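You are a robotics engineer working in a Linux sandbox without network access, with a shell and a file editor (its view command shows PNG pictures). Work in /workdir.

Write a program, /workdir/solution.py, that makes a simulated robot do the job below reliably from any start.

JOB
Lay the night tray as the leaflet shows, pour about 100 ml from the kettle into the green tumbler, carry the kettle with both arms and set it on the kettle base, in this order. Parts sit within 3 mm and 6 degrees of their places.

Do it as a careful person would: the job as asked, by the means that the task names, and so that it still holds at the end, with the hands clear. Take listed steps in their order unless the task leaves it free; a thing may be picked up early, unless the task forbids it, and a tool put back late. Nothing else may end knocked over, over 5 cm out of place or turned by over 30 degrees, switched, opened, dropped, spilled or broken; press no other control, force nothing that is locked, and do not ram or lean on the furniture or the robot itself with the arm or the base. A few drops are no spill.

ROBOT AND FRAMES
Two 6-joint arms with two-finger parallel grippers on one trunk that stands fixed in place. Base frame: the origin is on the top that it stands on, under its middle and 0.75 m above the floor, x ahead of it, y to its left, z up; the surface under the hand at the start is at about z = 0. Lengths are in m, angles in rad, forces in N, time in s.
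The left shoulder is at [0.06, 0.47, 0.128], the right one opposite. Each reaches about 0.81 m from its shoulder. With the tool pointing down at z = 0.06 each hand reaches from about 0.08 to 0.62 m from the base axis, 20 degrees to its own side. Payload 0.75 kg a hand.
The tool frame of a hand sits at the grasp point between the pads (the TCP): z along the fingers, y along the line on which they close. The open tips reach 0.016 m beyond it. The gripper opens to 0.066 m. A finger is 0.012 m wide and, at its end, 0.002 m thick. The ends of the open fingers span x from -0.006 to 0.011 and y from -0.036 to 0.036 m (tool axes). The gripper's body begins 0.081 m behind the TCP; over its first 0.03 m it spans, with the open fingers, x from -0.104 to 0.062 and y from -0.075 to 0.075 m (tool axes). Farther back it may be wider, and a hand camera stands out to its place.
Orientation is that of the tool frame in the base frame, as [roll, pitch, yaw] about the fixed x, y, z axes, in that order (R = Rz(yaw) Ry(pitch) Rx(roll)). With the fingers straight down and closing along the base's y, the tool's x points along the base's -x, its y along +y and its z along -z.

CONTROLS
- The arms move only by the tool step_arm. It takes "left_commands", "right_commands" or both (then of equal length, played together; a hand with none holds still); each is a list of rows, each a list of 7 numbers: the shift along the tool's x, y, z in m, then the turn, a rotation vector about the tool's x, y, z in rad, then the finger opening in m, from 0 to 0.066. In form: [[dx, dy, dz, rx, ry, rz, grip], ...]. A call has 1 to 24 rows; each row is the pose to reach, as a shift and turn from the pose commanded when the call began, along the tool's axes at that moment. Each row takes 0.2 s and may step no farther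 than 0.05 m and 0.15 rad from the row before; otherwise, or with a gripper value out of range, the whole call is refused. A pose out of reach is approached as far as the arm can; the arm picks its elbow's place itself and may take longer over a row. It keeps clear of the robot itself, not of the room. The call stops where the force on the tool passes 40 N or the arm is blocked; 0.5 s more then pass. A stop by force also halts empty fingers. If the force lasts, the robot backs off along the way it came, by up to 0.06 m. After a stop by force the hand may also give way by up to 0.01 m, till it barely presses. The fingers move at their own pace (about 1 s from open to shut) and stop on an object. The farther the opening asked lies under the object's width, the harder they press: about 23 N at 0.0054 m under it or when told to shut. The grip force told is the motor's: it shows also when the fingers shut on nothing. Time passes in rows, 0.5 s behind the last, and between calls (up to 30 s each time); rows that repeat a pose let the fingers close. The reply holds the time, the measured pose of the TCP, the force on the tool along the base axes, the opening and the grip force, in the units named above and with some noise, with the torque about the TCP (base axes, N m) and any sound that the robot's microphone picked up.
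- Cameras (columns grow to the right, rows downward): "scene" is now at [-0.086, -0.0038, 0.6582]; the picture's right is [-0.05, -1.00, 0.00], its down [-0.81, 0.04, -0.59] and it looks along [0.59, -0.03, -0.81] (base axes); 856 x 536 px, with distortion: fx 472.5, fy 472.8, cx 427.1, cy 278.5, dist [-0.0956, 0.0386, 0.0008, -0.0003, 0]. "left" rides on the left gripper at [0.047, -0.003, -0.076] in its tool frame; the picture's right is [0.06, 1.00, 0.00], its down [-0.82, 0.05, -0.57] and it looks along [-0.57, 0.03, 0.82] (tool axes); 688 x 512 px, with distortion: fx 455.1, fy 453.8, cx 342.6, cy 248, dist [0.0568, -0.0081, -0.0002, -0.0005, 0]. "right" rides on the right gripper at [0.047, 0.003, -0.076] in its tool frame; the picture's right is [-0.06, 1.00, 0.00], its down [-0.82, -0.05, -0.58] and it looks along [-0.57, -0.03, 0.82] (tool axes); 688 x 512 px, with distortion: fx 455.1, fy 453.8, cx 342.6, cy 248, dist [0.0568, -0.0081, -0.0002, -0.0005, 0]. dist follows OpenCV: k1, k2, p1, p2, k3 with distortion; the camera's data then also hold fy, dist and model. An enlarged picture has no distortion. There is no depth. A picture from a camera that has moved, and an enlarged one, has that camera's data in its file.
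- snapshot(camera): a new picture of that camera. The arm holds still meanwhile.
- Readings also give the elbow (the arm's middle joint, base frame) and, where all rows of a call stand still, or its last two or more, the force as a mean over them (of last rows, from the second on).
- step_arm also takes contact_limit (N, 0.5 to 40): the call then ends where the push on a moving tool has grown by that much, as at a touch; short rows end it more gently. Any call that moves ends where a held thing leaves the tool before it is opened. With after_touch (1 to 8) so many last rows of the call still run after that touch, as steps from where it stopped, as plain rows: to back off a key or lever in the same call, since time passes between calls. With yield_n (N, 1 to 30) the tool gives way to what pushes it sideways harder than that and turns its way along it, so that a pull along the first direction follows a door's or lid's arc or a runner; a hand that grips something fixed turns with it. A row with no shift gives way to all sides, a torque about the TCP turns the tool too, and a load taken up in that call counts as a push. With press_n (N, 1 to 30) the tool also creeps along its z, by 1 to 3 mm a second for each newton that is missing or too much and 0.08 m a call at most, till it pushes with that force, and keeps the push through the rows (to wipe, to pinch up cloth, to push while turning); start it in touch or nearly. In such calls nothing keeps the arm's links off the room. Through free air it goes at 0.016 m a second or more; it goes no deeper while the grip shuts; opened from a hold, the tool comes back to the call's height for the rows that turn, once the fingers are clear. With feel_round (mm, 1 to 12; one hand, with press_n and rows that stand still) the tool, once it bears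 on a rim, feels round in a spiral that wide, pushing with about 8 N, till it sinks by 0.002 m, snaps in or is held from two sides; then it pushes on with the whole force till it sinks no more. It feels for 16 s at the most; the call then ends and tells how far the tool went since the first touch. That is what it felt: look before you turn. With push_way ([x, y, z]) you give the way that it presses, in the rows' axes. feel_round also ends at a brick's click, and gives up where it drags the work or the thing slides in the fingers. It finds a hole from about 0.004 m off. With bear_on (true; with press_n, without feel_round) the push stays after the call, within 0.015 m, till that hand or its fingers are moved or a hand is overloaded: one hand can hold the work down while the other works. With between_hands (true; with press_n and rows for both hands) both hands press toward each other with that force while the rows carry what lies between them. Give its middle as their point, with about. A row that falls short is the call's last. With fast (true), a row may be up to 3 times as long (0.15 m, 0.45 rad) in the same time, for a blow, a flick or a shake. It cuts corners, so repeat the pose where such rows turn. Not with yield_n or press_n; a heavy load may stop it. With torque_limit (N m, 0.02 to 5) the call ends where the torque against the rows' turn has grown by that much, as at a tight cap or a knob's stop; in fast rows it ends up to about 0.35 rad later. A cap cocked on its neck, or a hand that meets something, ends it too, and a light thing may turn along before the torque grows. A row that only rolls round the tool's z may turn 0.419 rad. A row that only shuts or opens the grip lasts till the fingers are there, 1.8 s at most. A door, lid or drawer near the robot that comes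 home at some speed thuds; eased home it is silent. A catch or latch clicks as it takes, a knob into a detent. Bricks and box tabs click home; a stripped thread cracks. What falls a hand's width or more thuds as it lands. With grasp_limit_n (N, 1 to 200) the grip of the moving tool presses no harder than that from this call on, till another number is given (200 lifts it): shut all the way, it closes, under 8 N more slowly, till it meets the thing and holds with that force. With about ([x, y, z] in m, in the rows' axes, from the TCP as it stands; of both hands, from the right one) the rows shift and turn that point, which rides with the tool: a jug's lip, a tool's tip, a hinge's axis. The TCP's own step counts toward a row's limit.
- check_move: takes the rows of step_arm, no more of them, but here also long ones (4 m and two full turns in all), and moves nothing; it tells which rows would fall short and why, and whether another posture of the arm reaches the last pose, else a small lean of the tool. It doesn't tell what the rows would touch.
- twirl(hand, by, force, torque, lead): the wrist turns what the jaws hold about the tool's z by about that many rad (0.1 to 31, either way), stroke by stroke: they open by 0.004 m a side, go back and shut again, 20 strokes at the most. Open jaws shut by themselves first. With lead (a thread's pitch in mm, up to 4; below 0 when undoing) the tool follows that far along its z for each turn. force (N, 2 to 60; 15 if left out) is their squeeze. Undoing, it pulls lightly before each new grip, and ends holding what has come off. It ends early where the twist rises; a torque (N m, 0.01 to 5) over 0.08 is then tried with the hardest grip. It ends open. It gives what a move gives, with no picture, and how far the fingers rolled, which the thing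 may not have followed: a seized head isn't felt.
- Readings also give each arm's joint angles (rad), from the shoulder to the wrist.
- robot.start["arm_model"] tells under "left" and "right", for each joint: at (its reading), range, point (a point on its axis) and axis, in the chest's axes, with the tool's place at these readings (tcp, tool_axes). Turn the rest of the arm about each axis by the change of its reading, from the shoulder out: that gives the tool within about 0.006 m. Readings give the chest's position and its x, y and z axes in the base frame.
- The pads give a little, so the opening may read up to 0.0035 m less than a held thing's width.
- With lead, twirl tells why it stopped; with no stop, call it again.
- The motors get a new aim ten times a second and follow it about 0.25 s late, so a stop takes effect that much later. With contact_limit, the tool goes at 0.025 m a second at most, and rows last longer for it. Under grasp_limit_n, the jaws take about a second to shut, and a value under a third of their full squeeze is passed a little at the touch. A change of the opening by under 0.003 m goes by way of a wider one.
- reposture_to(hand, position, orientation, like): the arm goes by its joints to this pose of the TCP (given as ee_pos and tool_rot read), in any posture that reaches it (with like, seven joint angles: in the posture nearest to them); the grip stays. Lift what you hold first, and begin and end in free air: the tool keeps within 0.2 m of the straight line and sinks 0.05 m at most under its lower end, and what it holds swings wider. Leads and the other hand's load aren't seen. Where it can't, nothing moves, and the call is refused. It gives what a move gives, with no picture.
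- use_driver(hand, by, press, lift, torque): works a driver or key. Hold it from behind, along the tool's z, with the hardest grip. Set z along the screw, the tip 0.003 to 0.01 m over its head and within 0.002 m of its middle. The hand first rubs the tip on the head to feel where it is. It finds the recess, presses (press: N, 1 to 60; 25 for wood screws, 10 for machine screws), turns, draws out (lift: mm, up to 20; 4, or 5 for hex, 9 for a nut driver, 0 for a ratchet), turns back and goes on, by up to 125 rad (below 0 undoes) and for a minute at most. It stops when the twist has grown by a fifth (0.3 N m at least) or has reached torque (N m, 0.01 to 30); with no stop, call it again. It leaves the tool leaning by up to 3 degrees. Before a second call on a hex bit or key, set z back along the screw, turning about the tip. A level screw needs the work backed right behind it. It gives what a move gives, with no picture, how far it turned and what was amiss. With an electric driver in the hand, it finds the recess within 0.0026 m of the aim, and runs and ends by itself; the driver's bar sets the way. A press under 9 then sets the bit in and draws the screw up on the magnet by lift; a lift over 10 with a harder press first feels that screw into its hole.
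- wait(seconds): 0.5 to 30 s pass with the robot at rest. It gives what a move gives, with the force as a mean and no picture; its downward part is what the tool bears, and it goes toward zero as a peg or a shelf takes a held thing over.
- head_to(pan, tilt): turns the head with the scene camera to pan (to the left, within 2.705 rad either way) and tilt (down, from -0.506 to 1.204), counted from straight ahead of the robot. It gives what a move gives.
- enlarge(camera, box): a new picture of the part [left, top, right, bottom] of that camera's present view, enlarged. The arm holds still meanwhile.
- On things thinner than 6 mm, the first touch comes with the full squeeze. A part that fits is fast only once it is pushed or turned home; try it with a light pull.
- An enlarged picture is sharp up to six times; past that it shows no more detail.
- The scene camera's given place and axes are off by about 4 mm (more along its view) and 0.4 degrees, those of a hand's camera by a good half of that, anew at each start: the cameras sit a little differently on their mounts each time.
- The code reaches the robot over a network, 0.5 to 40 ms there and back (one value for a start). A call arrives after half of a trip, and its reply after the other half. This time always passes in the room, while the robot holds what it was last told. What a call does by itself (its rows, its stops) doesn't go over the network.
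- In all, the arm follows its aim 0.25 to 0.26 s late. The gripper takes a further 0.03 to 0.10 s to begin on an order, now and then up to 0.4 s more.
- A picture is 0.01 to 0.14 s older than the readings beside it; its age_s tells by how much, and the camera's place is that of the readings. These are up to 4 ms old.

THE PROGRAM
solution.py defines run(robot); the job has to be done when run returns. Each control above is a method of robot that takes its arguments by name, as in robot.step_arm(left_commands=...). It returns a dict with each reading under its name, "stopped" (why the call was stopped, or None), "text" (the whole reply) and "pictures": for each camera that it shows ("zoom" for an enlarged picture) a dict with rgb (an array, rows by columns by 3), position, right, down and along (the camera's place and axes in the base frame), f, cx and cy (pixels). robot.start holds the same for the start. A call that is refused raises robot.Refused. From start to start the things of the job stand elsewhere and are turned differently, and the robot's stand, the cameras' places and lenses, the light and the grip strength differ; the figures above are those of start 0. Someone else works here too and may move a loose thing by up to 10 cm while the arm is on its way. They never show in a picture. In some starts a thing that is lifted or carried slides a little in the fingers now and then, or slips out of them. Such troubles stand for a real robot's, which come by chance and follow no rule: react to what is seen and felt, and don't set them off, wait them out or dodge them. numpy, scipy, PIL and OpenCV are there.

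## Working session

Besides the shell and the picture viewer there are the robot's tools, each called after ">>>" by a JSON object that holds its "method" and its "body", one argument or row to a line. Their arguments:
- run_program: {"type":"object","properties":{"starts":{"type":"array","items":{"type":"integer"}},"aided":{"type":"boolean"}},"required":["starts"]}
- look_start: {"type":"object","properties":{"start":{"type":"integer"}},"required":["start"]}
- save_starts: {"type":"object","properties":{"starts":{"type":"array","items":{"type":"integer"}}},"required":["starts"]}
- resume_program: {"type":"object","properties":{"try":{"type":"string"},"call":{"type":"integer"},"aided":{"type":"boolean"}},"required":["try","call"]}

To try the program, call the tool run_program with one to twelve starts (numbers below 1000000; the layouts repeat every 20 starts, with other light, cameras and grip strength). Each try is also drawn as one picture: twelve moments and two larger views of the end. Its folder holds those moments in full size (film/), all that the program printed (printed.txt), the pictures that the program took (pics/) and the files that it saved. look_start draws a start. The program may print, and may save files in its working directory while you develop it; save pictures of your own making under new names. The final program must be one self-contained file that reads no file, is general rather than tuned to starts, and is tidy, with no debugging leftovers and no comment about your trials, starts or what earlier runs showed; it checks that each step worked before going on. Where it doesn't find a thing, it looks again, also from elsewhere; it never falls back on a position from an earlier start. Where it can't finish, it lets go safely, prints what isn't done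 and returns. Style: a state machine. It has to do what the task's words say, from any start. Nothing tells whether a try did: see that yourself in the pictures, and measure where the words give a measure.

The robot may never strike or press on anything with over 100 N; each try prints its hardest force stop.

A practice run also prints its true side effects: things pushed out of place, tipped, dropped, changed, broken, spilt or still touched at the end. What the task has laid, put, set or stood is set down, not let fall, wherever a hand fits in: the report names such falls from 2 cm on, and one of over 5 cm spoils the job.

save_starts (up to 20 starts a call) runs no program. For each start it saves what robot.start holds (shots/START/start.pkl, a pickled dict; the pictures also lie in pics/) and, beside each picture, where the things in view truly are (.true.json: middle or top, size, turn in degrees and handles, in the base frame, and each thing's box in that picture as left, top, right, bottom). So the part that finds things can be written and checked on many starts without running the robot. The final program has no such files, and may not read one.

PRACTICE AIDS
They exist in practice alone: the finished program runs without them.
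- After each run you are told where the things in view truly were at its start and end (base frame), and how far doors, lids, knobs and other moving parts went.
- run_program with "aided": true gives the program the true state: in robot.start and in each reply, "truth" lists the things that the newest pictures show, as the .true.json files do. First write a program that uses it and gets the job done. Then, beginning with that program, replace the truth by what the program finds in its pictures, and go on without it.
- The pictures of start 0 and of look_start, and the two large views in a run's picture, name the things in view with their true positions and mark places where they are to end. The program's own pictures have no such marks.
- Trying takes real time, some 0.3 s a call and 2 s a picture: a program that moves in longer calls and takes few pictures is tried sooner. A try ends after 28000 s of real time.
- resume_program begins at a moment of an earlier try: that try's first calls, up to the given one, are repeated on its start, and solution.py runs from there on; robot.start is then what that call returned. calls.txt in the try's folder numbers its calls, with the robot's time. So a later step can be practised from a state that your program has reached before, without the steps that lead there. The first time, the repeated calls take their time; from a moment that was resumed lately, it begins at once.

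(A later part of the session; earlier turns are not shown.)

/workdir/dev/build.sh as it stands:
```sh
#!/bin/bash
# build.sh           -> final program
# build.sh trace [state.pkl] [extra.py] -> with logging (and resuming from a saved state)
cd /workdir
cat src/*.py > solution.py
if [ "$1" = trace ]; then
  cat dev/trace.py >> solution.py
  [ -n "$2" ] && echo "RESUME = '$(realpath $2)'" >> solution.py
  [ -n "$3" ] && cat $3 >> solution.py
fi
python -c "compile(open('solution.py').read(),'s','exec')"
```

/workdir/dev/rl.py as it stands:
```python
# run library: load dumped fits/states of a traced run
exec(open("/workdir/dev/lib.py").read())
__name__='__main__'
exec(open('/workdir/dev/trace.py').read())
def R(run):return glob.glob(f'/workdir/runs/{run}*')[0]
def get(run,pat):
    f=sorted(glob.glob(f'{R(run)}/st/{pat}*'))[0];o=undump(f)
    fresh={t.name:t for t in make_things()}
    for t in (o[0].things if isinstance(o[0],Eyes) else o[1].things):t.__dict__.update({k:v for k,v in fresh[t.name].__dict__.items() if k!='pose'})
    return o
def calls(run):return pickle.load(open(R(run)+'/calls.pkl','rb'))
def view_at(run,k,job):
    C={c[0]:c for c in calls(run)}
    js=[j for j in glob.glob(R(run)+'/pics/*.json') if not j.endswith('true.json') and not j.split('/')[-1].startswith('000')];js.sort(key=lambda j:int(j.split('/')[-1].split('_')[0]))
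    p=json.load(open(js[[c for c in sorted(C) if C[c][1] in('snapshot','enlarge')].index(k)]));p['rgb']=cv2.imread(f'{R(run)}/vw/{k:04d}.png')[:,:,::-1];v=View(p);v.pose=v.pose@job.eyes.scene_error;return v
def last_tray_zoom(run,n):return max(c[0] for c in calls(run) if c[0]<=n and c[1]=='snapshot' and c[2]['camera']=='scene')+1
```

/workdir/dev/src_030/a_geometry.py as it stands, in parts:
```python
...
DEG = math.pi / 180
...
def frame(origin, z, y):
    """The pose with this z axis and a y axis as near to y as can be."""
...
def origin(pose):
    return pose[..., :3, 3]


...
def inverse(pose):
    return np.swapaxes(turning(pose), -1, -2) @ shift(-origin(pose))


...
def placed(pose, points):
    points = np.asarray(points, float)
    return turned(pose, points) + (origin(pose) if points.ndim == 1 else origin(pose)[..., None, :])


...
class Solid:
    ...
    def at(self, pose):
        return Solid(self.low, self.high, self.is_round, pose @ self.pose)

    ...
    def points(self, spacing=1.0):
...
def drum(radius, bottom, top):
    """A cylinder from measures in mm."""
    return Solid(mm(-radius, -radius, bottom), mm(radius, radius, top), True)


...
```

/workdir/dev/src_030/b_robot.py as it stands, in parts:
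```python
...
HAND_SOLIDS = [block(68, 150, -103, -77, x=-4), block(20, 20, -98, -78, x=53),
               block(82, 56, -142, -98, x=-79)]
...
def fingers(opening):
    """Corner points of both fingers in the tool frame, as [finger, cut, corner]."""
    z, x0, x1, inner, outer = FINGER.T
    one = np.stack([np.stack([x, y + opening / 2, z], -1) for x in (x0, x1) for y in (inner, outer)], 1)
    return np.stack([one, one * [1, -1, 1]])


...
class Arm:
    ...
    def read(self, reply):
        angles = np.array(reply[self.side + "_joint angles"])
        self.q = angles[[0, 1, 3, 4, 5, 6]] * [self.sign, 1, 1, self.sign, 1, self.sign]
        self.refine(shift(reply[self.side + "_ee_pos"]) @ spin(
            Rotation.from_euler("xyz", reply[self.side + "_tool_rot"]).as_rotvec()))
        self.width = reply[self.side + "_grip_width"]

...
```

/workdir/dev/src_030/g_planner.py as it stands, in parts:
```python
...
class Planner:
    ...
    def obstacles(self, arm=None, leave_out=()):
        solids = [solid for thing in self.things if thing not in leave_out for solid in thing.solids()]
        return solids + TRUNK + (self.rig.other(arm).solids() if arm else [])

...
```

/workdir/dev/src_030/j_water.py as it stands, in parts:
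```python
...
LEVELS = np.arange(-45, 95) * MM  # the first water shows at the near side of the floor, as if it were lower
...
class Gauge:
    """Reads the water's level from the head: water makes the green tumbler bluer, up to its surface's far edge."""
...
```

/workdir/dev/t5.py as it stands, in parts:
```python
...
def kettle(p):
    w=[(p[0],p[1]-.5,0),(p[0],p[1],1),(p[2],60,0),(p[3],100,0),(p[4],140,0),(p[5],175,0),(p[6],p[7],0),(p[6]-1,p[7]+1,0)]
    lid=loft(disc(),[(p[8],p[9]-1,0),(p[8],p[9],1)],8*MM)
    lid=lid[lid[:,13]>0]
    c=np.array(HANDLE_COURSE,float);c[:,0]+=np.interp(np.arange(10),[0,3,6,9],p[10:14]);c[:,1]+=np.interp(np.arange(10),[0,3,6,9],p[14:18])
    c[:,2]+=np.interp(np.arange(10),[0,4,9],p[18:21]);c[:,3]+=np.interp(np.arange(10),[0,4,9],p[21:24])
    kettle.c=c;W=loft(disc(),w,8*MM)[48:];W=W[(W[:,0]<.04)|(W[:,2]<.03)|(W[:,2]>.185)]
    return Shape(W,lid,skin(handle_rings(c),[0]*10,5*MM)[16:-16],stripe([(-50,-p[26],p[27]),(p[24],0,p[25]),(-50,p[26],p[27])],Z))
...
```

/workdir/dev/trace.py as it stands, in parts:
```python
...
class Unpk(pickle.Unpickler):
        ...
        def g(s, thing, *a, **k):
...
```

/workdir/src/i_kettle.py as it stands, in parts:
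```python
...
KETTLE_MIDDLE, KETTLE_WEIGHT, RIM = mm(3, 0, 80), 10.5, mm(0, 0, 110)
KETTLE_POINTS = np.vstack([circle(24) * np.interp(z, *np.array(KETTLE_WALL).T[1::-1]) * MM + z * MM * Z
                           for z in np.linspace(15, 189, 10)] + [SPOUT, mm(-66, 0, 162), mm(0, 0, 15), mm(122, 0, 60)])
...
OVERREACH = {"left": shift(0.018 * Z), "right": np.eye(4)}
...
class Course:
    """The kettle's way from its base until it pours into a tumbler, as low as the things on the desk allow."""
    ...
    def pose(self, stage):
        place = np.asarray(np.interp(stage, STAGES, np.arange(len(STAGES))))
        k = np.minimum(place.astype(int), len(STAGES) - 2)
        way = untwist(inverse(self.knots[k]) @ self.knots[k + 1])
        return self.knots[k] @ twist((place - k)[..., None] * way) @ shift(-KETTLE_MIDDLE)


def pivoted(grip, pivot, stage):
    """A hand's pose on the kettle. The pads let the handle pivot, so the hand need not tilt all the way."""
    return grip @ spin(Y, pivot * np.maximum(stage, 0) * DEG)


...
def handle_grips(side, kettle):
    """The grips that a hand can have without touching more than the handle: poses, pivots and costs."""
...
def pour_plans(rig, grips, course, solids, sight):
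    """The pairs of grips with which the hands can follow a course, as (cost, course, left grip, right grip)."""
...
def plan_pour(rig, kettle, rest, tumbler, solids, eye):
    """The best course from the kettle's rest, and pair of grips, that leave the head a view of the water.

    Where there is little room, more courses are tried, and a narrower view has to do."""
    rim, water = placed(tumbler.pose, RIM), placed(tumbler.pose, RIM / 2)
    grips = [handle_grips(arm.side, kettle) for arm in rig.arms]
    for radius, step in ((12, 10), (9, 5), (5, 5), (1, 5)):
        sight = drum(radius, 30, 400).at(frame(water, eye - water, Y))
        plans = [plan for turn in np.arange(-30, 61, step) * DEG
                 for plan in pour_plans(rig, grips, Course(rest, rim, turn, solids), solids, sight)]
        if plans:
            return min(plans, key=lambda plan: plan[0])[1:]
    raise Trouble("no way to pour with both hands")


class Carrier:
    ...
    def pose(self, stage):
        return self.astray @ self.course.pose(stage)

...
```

View /workdir/v/b.png

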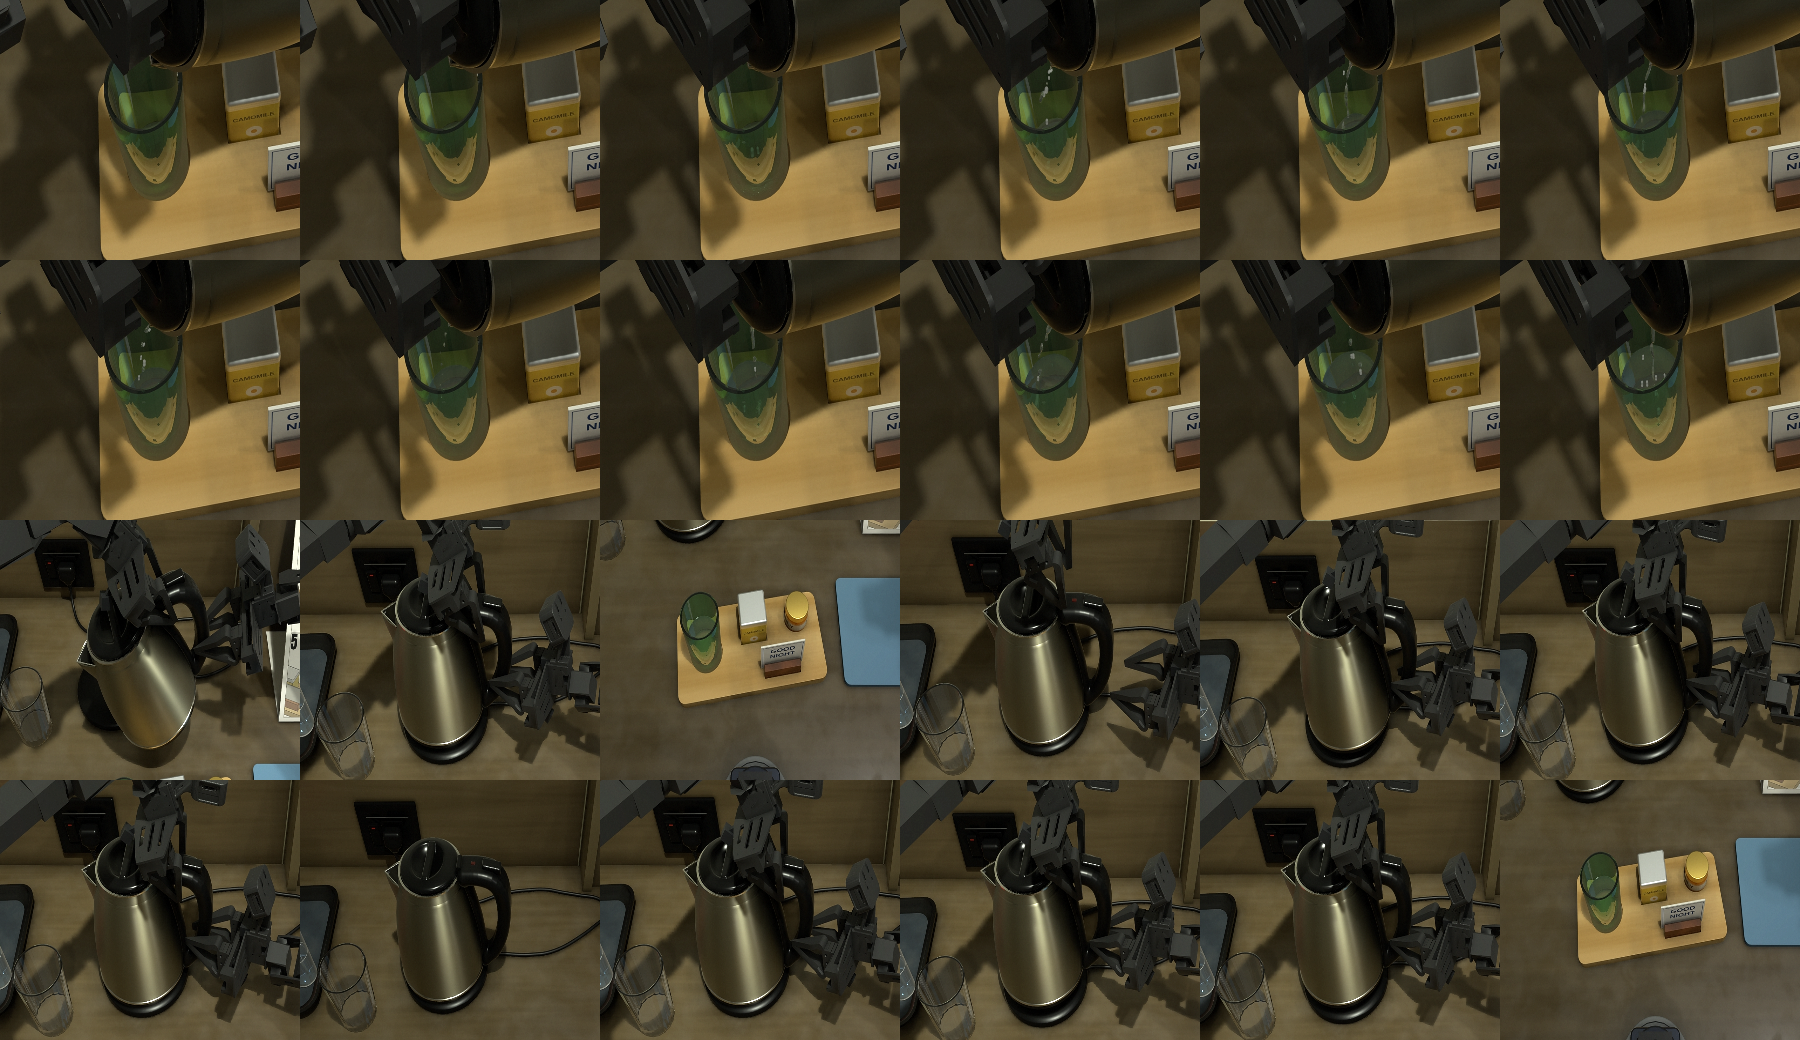

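```bash
cd /workdir; grep -n "^class Gauge" -B12 -A95 src/*.py | cut -d- -f3- | cut -c1-130; sed -n '/def next_with_kettle/,/def return_kettle/p' src/z_job.py
```

```text
# ---------------------------------------------------------------------------------- the water

WANTED_ML, LEAST_ML = 100, 88
FLOOR, BORE = 0.01, ([0, 0.11], [0.0232, 0.0266])  # inside the tumbler: its floor, and radius by height
LEVELS = np.arange(-45, 95) * MM  # the first water shows at the near side of the floor, as if it were lower
NO_WATER = LEVELS[0]


def millilitres(level):
    return max(0.0, math.pi * np.interp((FLOOR + level) / 2, *BORE) ** 2 * (level - FLOOR) * 1e6)


src/j_water.py:13:class Gauge:
    """Reads the water's level from the head: water makes the green tumbler bluer, up to its surface's far edge."""

    def __init__(self, eyes, overview, tumbler, kettle, level):
        self.eyes, self.overview, self.tumbler, self.kettle = eyes, overview, tumbler, kettle
        angles = heading(origin(tumbler.pose) - origin(overview.pose)) + np.linspace(-45, 45, 41) * DEG
        arc = np.stack([np.cos(angles), np.sin(angles), 0 * angles], -1)
        self.points = origin(tumbler.pose) + np.interp(LEVELS, *BORE)[:, None, None] * arc + LEVELS[:, None, None] * Z
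        self.level_before, self.before = level, None

    def blueness(self):
        """A new picture's blueness on the far wall, as [level, place]; NaN where the wall is hidden."""
        view = self.eyes.zoom(self.overview, self.tumbler.middle(), 0.07)
        view.hide(placed(self.kettle.pose, KETTLE_POINTS))
        pixels = view.project(self.points)
        _, green, blue = np.moveaxis(np.log(view.sample(pixels, 2.0) + 4), -1, 0)
        return np.where(view.in_sight(pixels.reshape(-1, 2)).reshape(green.shape), blue - green, np.nan)

    @staticmethod
    def shows_flow(first, second):
        """Whether two pictures with the kettle at rest differ as only running water makes them."""
        change = np.abs(second - first)[np.isfinite(second - first)]
        if change.size < 0.3 * first.size:
            raise Trouble("the tumbler is out of the head's sight")
        return (change > max(0.085, 16 * np.quantile(change, 0.25))).sum() > 15

    def level(self, blueness):
        """The height up to which most of the wall has become bluer; the narrow stream is left out."""
        wet = np.nan_to_num(np.clip((blueness - self.before) / 0.06, 0, 1) - 0.45, nan=-0.05)
        wet = median_filter(wet, (1, 11)).mean(1)
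        above = LEVELS >= self.level_before
        return LEVELS[above][np.cumsum(wet[above]).argmax()]


    def next_with_kettle(self, is_firm):
        """A kettle that is not held firmly goes back to its base, to be taken anew."""
        if self.gauge:
            return State.MEASURE
        return State.BRING_KETTLE if is_firm and not self.is_poured() else State.RETURN_KETTLE

    def sees_tumbler(self):
        found = self.eyes.confirm(self.tumbler, self.eyes.zoom(self.view, self.tumbler.middle(), 0.09))
        if found:
            self.tumbler.pose = found.pose
        return bool(found)

    def bring_kettle(self):
        """Carries the kettle until its spout is over the tumbler."""
        if not self.sees_tumbler():
            return State.RETURN_KETTLE
        self.carrier.travel(READY)
        for _ in range(3):
            if self.check_carry() < 0.006:
                return State.TILT if self.sees_tumbler() else State.RETURN_KETTLE
            self.carrier.move(READY)
        return State.RETURN_KETTLE

    def tilt_to(self, stage):
        if stage > LAST_POUR:
            raise Trouble("the kettle cannot be tilted farther")
        self.carrier.travel(stage)
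        self.kettle.pose = self.carrier.felt()

    def tilt(self):
        """Tilts step by step until water runs, and keeps the last picture from before that."""
        self.gauge = Gauge(self.eyes, self.view, self.tumbler, self.kettle, self.level)
        self.gauge.before, self.dry_stage = self.gauge.blueness(), self.carrier.stage
        while True:
            self.tilt_to(self.carrier.stage + np.interp(self.carrier.stage, [44, 66], [4, 1.7]))
            first = self.gauge.blueness()
            self.rig.wait(1.2)
            second = self.gauge.blueness()
            if self.gauge.shows_flow(first, second) or self.gauge.level(second) > max(0.025, self.level + 0.006):
                return State.FILL
            self.gauge.before, self.dry_stage = second, self.carrier.stage

    def fill(self):
        """Keeps a thin stream running until the level is right."""
        clock, level = self.rig.reply["clock"], self.gauge.level(self.gauge.blueness())
        rate = 0.001
        while millilitres(level + rate * STOPPING_TIME) < WANTED_ML:
            if rate < RISING_RATE:
                self.tilt_to(self.carrier.stage + 0.6)
            self.rig.wait(0.8)
            self.carrier.feel()
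            earlier, lower = clock, level
            clock, level = self.rig.reply["clock"], self.gauge.level(self.gauge.blueness())
            rate = np.clip((level - lower) / (clock - earlier), 0, 0.008)
            if self.carrier.stage > self.dry_stage + 6 and level < self.level + 0.005:
                break
        return State.MEASURE

    def measure(self):
        """Tilts back to where the kettle cast the same shadows as before the water ran, and reads the level."""
        highest = self.carrier.stage
        self.carrier.move(self.dry_stage)
        self.tilt_to(self.dry_stage)
        self.rig.wait(2)
        self.level = self.gauge.level(self.gauge.blueness())
        print(f"{millilitres(self.level):.0f} ml are in the tumbler")
        if self.is_poured() or self.carrier.is_loose():
            return State.RETURN_KETTLE
        self.tilt_to(max(self.dry_stage, highest - 4))
        return State.TILT

    def return_kettle(self):
```

```bash
cd /workdir; grep -n "def hide" -A14 src/*.py | cut -c1-150; cat > dev/n3.py <<'E'
exec(open('/workdir/dev/rl.py').read())
np.set_printoptions(precision=2,suppress=True,linewidth=200)
import sys
from scipy.spatial import Delaunay
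def visible(job,c,l,eye):
    t=job.tumbler;g=Gauge(None,job.view,t,job.kettle,0);water=placed(t.pose,RIM/2);cam=inverse(frame(eye,water-eye,Y))
    pr=lambda p:(lambda x:x[...,:2]/x[...,2:])(placed(cam,p.reshape(-1,3)))
    out=[]
    for st in (62,68,72,76):
        tool=c.pose(st)@pivoted(l[0],l[1],st)@OVERREACH['left']
        hulls=[placed(c.pose(st),KETTLE_POINTS)]+[placed(tool,s.points()) for s in HAND_SOLIDS]+[placed(tool,f.reshape(-1,3)) for f in fingers(.03)]
        P=pr(g.points);hid=np.any([Delaunay(pr(h)).find_simplex(P)>=0 for h in hulls],0).reshape(g.points.shape[:2])
        out.append(f"{1-hid.mean():.2f}/{1-hid[np.abs(LEVELS-.062).argmin()].mean():.2f}")
    return out
def show(job,turns,rad):
    eye=origin(job.view.pose);t=job.tumbler;water=placed(t.pose,RIM/2);solids=job.planner.obstacles(None,[job.kettle])
    grips=[handle_grips(a.side,job.kettle) for a in job.rig.arms];sight=drum(rad,30,400).at(frame(water,eye-water,Y))
    for turn in turns:
        P=pour_plans(job.rig,grips,Course(job.kettle.pose,placed(t.pose,RIM),turn*DEG,solids),solids,sight)
        if P:
            cost,c,l,r=min(P,key=lambda p:p[0]);print(' ',turn,f'cost{cost:.2f}',l[0][:3,:3].T[[0,2]].ravel(),round(l[1],2),r[0][:3,2],round(r[1],2),visible(job,c,l,eye),flush=True)
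if sys.argv[1]=='a':
    _,job=get('016_start76','s0525')
    for rad in (9,1): print('r',rad);show(job,range(-10,61,5),rad)
else:
    for run in ('021_start89','021_start90','021_start71','021_start92','021_start95','021_start98'):
        _,job=get(run,'s*reach_kettle');c,l,r=plan_pour(job.rig,job.kettle,job.kettle.pose,job.tumbler,job.planner.obstacles(None,[job.kettle]),origin(job.view.pose))
        print(run,round(c.turn/DEG),visible(job,c,l,origin(job.view.pose)),flush=True)
E
(timeout 100 python dev/n3.py b > /tmp/a1 2>&1 &) ; timeout 100 python dev/n3.py a; sleep 8; cat /tmp/a1
```

```text
src/d_vision.py:50:    def hide(self, points, margin=0.002):
src/d_vision.py-51-        self.cover(points, margin, self.hidden)
src/d_vision.py-52-
src/d_vision.py-53-    def in_sight(self, pixels):
src/d_vision.py-54-        u, v = np.rint(pixels).astype(int).T
src/d_vision.py-55-        height, width = self.hidden.shape
src/d_vision.py-56-        inside = (u > 2) & (u < width - 3) & (v > 2) & (v < height - 3)
src/d_vision.py-57-        return inside & (self.hidden[v.clip(0, height - 1), u.clip(0, width - 1)] == 0)
src/d_vision.py-58-
src/d_vision.py-59-    def sample(self, pixels, blur):
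src/d_vision.py-60-        blur = round(2 * blur) / 2
src/d_vision.py-61-        if blur not in self.blurs:
src/d_vision.py-62-            self.blurs[blur] = cv2.GaussianBlur(self.rgb, (0, 0), blur)
src/d_vision.py-63-        pixels = pixels.astype(np.float32)
src/d_vision.py-64-        return cv2.remap(self.blurs[blur], pixels[..., 0], pixels[..., 1], cv2.INTER_LINEAR,
r 9
  5 cost17.10 [-0.94  0.   -0.34  0.34  0.   -0.94] 0.15 [-0.83  0.13 -0.55] -0.45 ['0.98/1.00', '0.91/0.76', '0.83/0.51', '0.76/0.44']
  20 cost18.59 [-0.97  0.04 -0.25  0.26  0.17 -0.95] 0.15 [-0.92  0.13 -0.36] -0.3 ['0.93/1.00', '0.78/0.46', '0.76/0.37', '0.88/0.68']
  35 cost17.98 [-0.94  0.   -0.34  0.34  0.   -0.94] 0.15 [-0.93  0.3  -0.2 ] -0.15 ['0.99/1.00', '0.79/0.56', '0.81/0.49', '0.89/0.73']
  40 cost17.58 [-0.91  0.   -0.42  0.42  0.   -0.91] 0.3 [-0.92  0.32 -0.23] -0.3 ['1.00/1.00', '0.86/1.00', '0.81/0.73', '0.85/0.63']
  45 cost17.55 [-0.91  0.   -0.42  0.42  0.   -0.91] 0.3 [-0.92  0.32 -0.23] -0.3 ['1.00/1.00', '0.90/1.00', '0.78/0.44', '0.77/0.29']
r 1
  -10 cost16.96 [-0.98  0.03 -0.17  0.17  0.17 -0.97] 0.0 [-0.85  0.11 -0.51] -0.3 ['0.74/0.44', '0.60/0.22', '0.47/0.12', '0.33/0.07']
  -5 cost16.80 [-0.94  0.   -0.34  0.34  0.   -0.94] 0.0 [-0.85  0.11 -0.51] -0.3 ['0.87/0.68', '0.75/0.39', '0.65/0.27', '0.54/0.24']
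  0 cost16.65 [-0.94  0.   -0.34  0.34  0.   -0.94] 0.0 [-0.85  0.11 -0.51] -0.3 ['0.93/1.00', '0.84/0.54', '0.75/0.41', '0.66/0.37']
  5 cost16.78 [-0.94  0.   -0.34  0.34  0.   -0.94] 0.15 [-0.83  0.13 -0.55] -0.45 ['0.98/1.00', '0.91/0.76', '0.83/0.51', '0.76/0.44']
  20 cost17.70 [-1.    0.02 -0.09  0.09  0.17 -0.98] 0.0 [-0.92  0.13 -0.36] -0.3 ['0.94/1.00', '0.78/0.46', '0.76/0.37', '0.88/0.68']
  25 cost17.03 [-0.97  0.04 -0.25  0.26  0.17 -0.95] 0.15 [-0.92  0.13 -0.36] -0.3 ['0.88/0.76', '0.62/0.00', '0.68/0.32', '0.80/0.51']
  30 cost17.07 [-0.97  0.04 -0.25  0.26  0.17 -0.95] 0.15 [-0.92  0.13 -0.36] -0.3 ['0.95/1.00', '0.64/0.12', '0.61/0.07', '0.69/0.39']
  35 cost17.03 [-0.97  0.04 -0.25  0.26  0.17 -0.95] 0.15 [-0.93  0.3  -0.2 ] -0.15 ['1.00/1.00', '0.74/0.37', '0.57/0.00', '0.59/0.15']
  40 cost16.84 [-0.94  0.   -0.34  0.34  0.   -0.94] 0.15 [-0.92  0.32 -0.23] -0.3 ['1.00/1.00', '0.80/0.49', '0.74/0.20', '0.79/0.46']
  45 cost17.00 [-0.91  0.   -0.42  0.42  0.   -0.91] 0.3 [-0.92  0.32 -0.23] -0.3 ['1.00/1.00', '0.90/1.00', '0.78/0.44', '0.77/0.29']
  50 cost16.98 [-0.97  0.04 -0.25  0.26  0.17 -0.95] 0.0 [-0.92  0.32 -0.23] -0.3 ['1.00/1.00', '0.99/1.00', '0.86/0.66', '0.62/0.27']
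  55 cost18.10 [-0.91  0.   -0.42  0.42  0.   -0.91] 0.3 [-0.92  0.32 -0.23] -0.45 ['1.00/1.00', '0.99/1.00', '0.87/0.73', '0.69/0.22']
  60 cost17.89 [-0.98  0.03 -0.17  0.17  0.17 -0.97] 0.0 [-0.87  0.3  -0.4 ] -0.6 ['1.00/1.00', '1.00/1.00', '1.00/1.00', '0.88/0.78']
021_start89 10 ['0.99/1.00', '0.92/1.00', '0.87/0.73', '0.86/0.73']
021_start90 30 ['0.92/1.00', '0.89/1.00', '0.92/1.00', '0.93/1.00']
021_start71 40 ['0.89/1.00', '0.90/1.00', '0.95/1.00', '0.93/0.83']
021_start92 0 ['1.00/1.00', '0.94/1.00', '0.88/0.76', '0.82/0.54']
021_start95 0 ['0.99/1.00', '0.93/1.00', '0.88/0.76', '0.79/0.49']
021_start98 20 ['1.00/1.00', '0.96/1.00', '0.88/0.73', '0.86/0.71']
```

```bash
cd /workdir; sed -i 's/for radius, step in ((12, 10), (9, 5), (5, 5), (1, 5)):/for radius, step in ((12, 10), (12, 5), (10, 5), (8, 5), (6, 5), (4, 5)):/' src/i_kettle.py; dev/build.sh; cp solution.py dev/solution_031.py; diff dev/solution_030.py solution.py; awk 'length>120' solution.py | wc -l; python -m pyflakes solution.py 2>&1 | head -3
(timeout 90 python dev/n2.py 1 > /tmp/a1 2>&1 &) ; timeout 90 python dev/n2.py 3; sleep 3; cat /tmp/a1
```

```text
1527a1528,1540
> def pour_plans(rig, grips, course, solids, sight):
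>     """The pairs of grips with which the hands can follow a course, as (cost, course, left grip, right grip)."""
>     view = clearance(placed(course.pose(np.arange(64, LAST_POUR, 6)), KETTLE_POINTS), [sight], most=0.02).min()
>     if view < 0 or clearance(placed(course.pose(np.arange(2, LAST_POUR, 2)), KETTLE_POINTS), solids).min() < 0.012:
>         return []
>     loads = hand_loads(course.pose(CHECKED_STAGES), HANDLE_PLACES["left"][0][0], HANDLE_PLACES["right"][-1][0])
>     lefts, rights = (best_grips(arm, grips[k], course, loads[k], solids, sight) for k, arm in enumerate(rig.arms))
>     hand = np.vstack([finger_points(OPEN), HAND_POINTS])
>     return [(left[0] + right[0] - 40 * view + 0.3 * abs(course.turn), course, left[1:3], right[1:3])
>             for left, right in itertools.product(lefts, rights)
>             if clearance(placed(inverse(left[3]) @ right[3], hand), HAND_HULL).min() > 0.012]
> 
> 
1529c1542,1544
<     """The best course from the kettle's rest, and pair of grips, that leave the head a view of the water."""
---
>     """The best course from the kettle's rest, and pair of grips, that leave the head a view of the water.
> 
>     Where there is little room, more courses are tried, and a narrower view has to do."""
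1531,1547c1546,1553
<     sight = drum(12, 30, 400).at(frame(water, eye - water, Y))
<     grips, plans = [handle_grips(arm.side, kettle) for arm in rig.arms], []
<     upper, lower = HANDLE_PLACES["left"][0][0], HANDLE_PLACES["right"][-1][0]
<     hand = np.vstack([finger_points(OPEN), HAND_POINTS])
<     for turn in np.arange(-30, 61, 10) * DEG:
<         course = Course(rest, rim, turn, solids)
<         view = clearance(placed(course.pose(np.arange(64, LAST_POUR, 6)), KETTLE_POINTS), [sight], most=0.02).min()
<         if view < 0 or clearance(placed(course.pose(np.arange(2, LAST_POUR, 2)), KETTLE_POINTS), solids).min() < 0.012:
<             continue
<         loads = hand_loads(course.pose(CHECKED_STAGES), upper, lower)
<         lefts, rights = (best_grips(arm, grips[k], course, loads[k], solids, sight) for k, arm in enumerate(rig.arms))
<         for left, right in itertools.product(lefts, rights):
<             if clearance(placed(inverse(left[3]) @ right[3], hand), HAND_HULL).min() > 0.012:
<                 plans.append((left[0] + right[0] - 40 * view + 0.3 * abs(turn), course, left[1:3], right[1:3]))
<     if not plans:
<         raise Trouble("no way to pour with both hands")
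<     return min(plans, key=lambda plan: plan[0])[1:]
---
>     grips = [handle_grips(arm.side, kettle) for arm in rig.arms]
>     for radius, step in ((12, 10), (12, 5), (10, 5), (8, 5), (6, 5), (4, 5)):
>         sight = drum(radius, 30, 400).at(frame(water, eye - water, Y))
>         plans = [plan for turn in np.arange(-30, 61, step) * DEG
>                  for plan in pour_plans(rig, grips, Course(rest, rim, turn, solids), solids, sight)]
>         if plans:
>             return min(plans, key=lambda plan: plan[0])[1:]
>     raise Trouble("no way to pour with both hands")
0
python3.13: No module named pyflakes
0 courses 29 turn 35 [ 4.2  0.  -9.1] 0.3 [-9.3  3.  -2. ] -0.15 view [ 7.1  0.5  5.5 12.5] fing [29.1 19.  17.2 15.8] shut [43.1 35.3 33.2 32.2] hand [ 7.1  0.5  5.5 12.5] 10s
1 courses 29 turn 35 [ 4.2  0.  -9.1] 0.3 [-9.3  3.  -2. ] -0.15 view [ 7.4  1.1  5.  11.7] fing [30.  19.4 17.4 16. ] shut [43.8 35.6 33.7 32.5] hand [ 7.4  1.1  5.  11.7] 9s
2 courses 29 turn 35 [ 2.6  0.  -9.7] 0.15 [-9.2  1.3 -3.6] -0.3 view [ 8.5 -0.8  6.6 13.9] fing [28.3 17.7 15.6 14.7] shut [43.  34.2 31.8 31.1] hand [ 8.5 -0.8  6.6 13.9] 9s
3 courses 29 turn 35 [ 4.2  0.  -9.1] 0.3 [-9.2  1.3 -3.6] -0.45 view [ 7.3  1.3  4.2 10.7] fing [30.5 19.5 17.2 16. ] shut [44.2 35.6 33.6 32.4] hand [ 7.3  1.3  4.2 10.7] 9s
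0 courses 29 turn 35 [ 4.2  0.  -9.1] 0.3 [-9.3  3.  -2. ] -0.15 view [ 7.1  0.5  5.5 12.5] fing [29.1 19.  17.2 15.8] shut [43.1 35.3 33.2 32.2] hand [ 7.1  0.5  5.5 12.5] 10s
1 courses 10 turn 30 [ 4.2  0.  -9.1] 0.3 [-9.2  1.3 -3.6] -0.3 view [ 9.9  1.4 12.2 17.7] fing [27.1 18.9 16.7 17.7] shut [42.5 34.9 33.1 33.7] hand [ 9.9  1.4 12.2 20.1] 4s
2 courses 48 turn 30 [ 4.2  0.  -9.1] 0.3 [-9.2  1.3 -3.6] -0.3 view [ 7.4 -1.7 10.2 14.7] fing [24.3 16.  13.7 14.7] shut [39.6 32.1 30.2 30.8] hand [ 7.4 -1.7 10.2 18.5] 14s
3 courses 10 turn 30 [ 2.6  0.  -9.7] 0.15 [-9.3  3.  -2. ] -0.15 view [11.1  1.6  8.1 14.9] fing [30.6 20.1 17.9 16.9] shut [45.3 36.5 34.  33.3] hand [11.1  1.6  8.1 14.9] 4s
```

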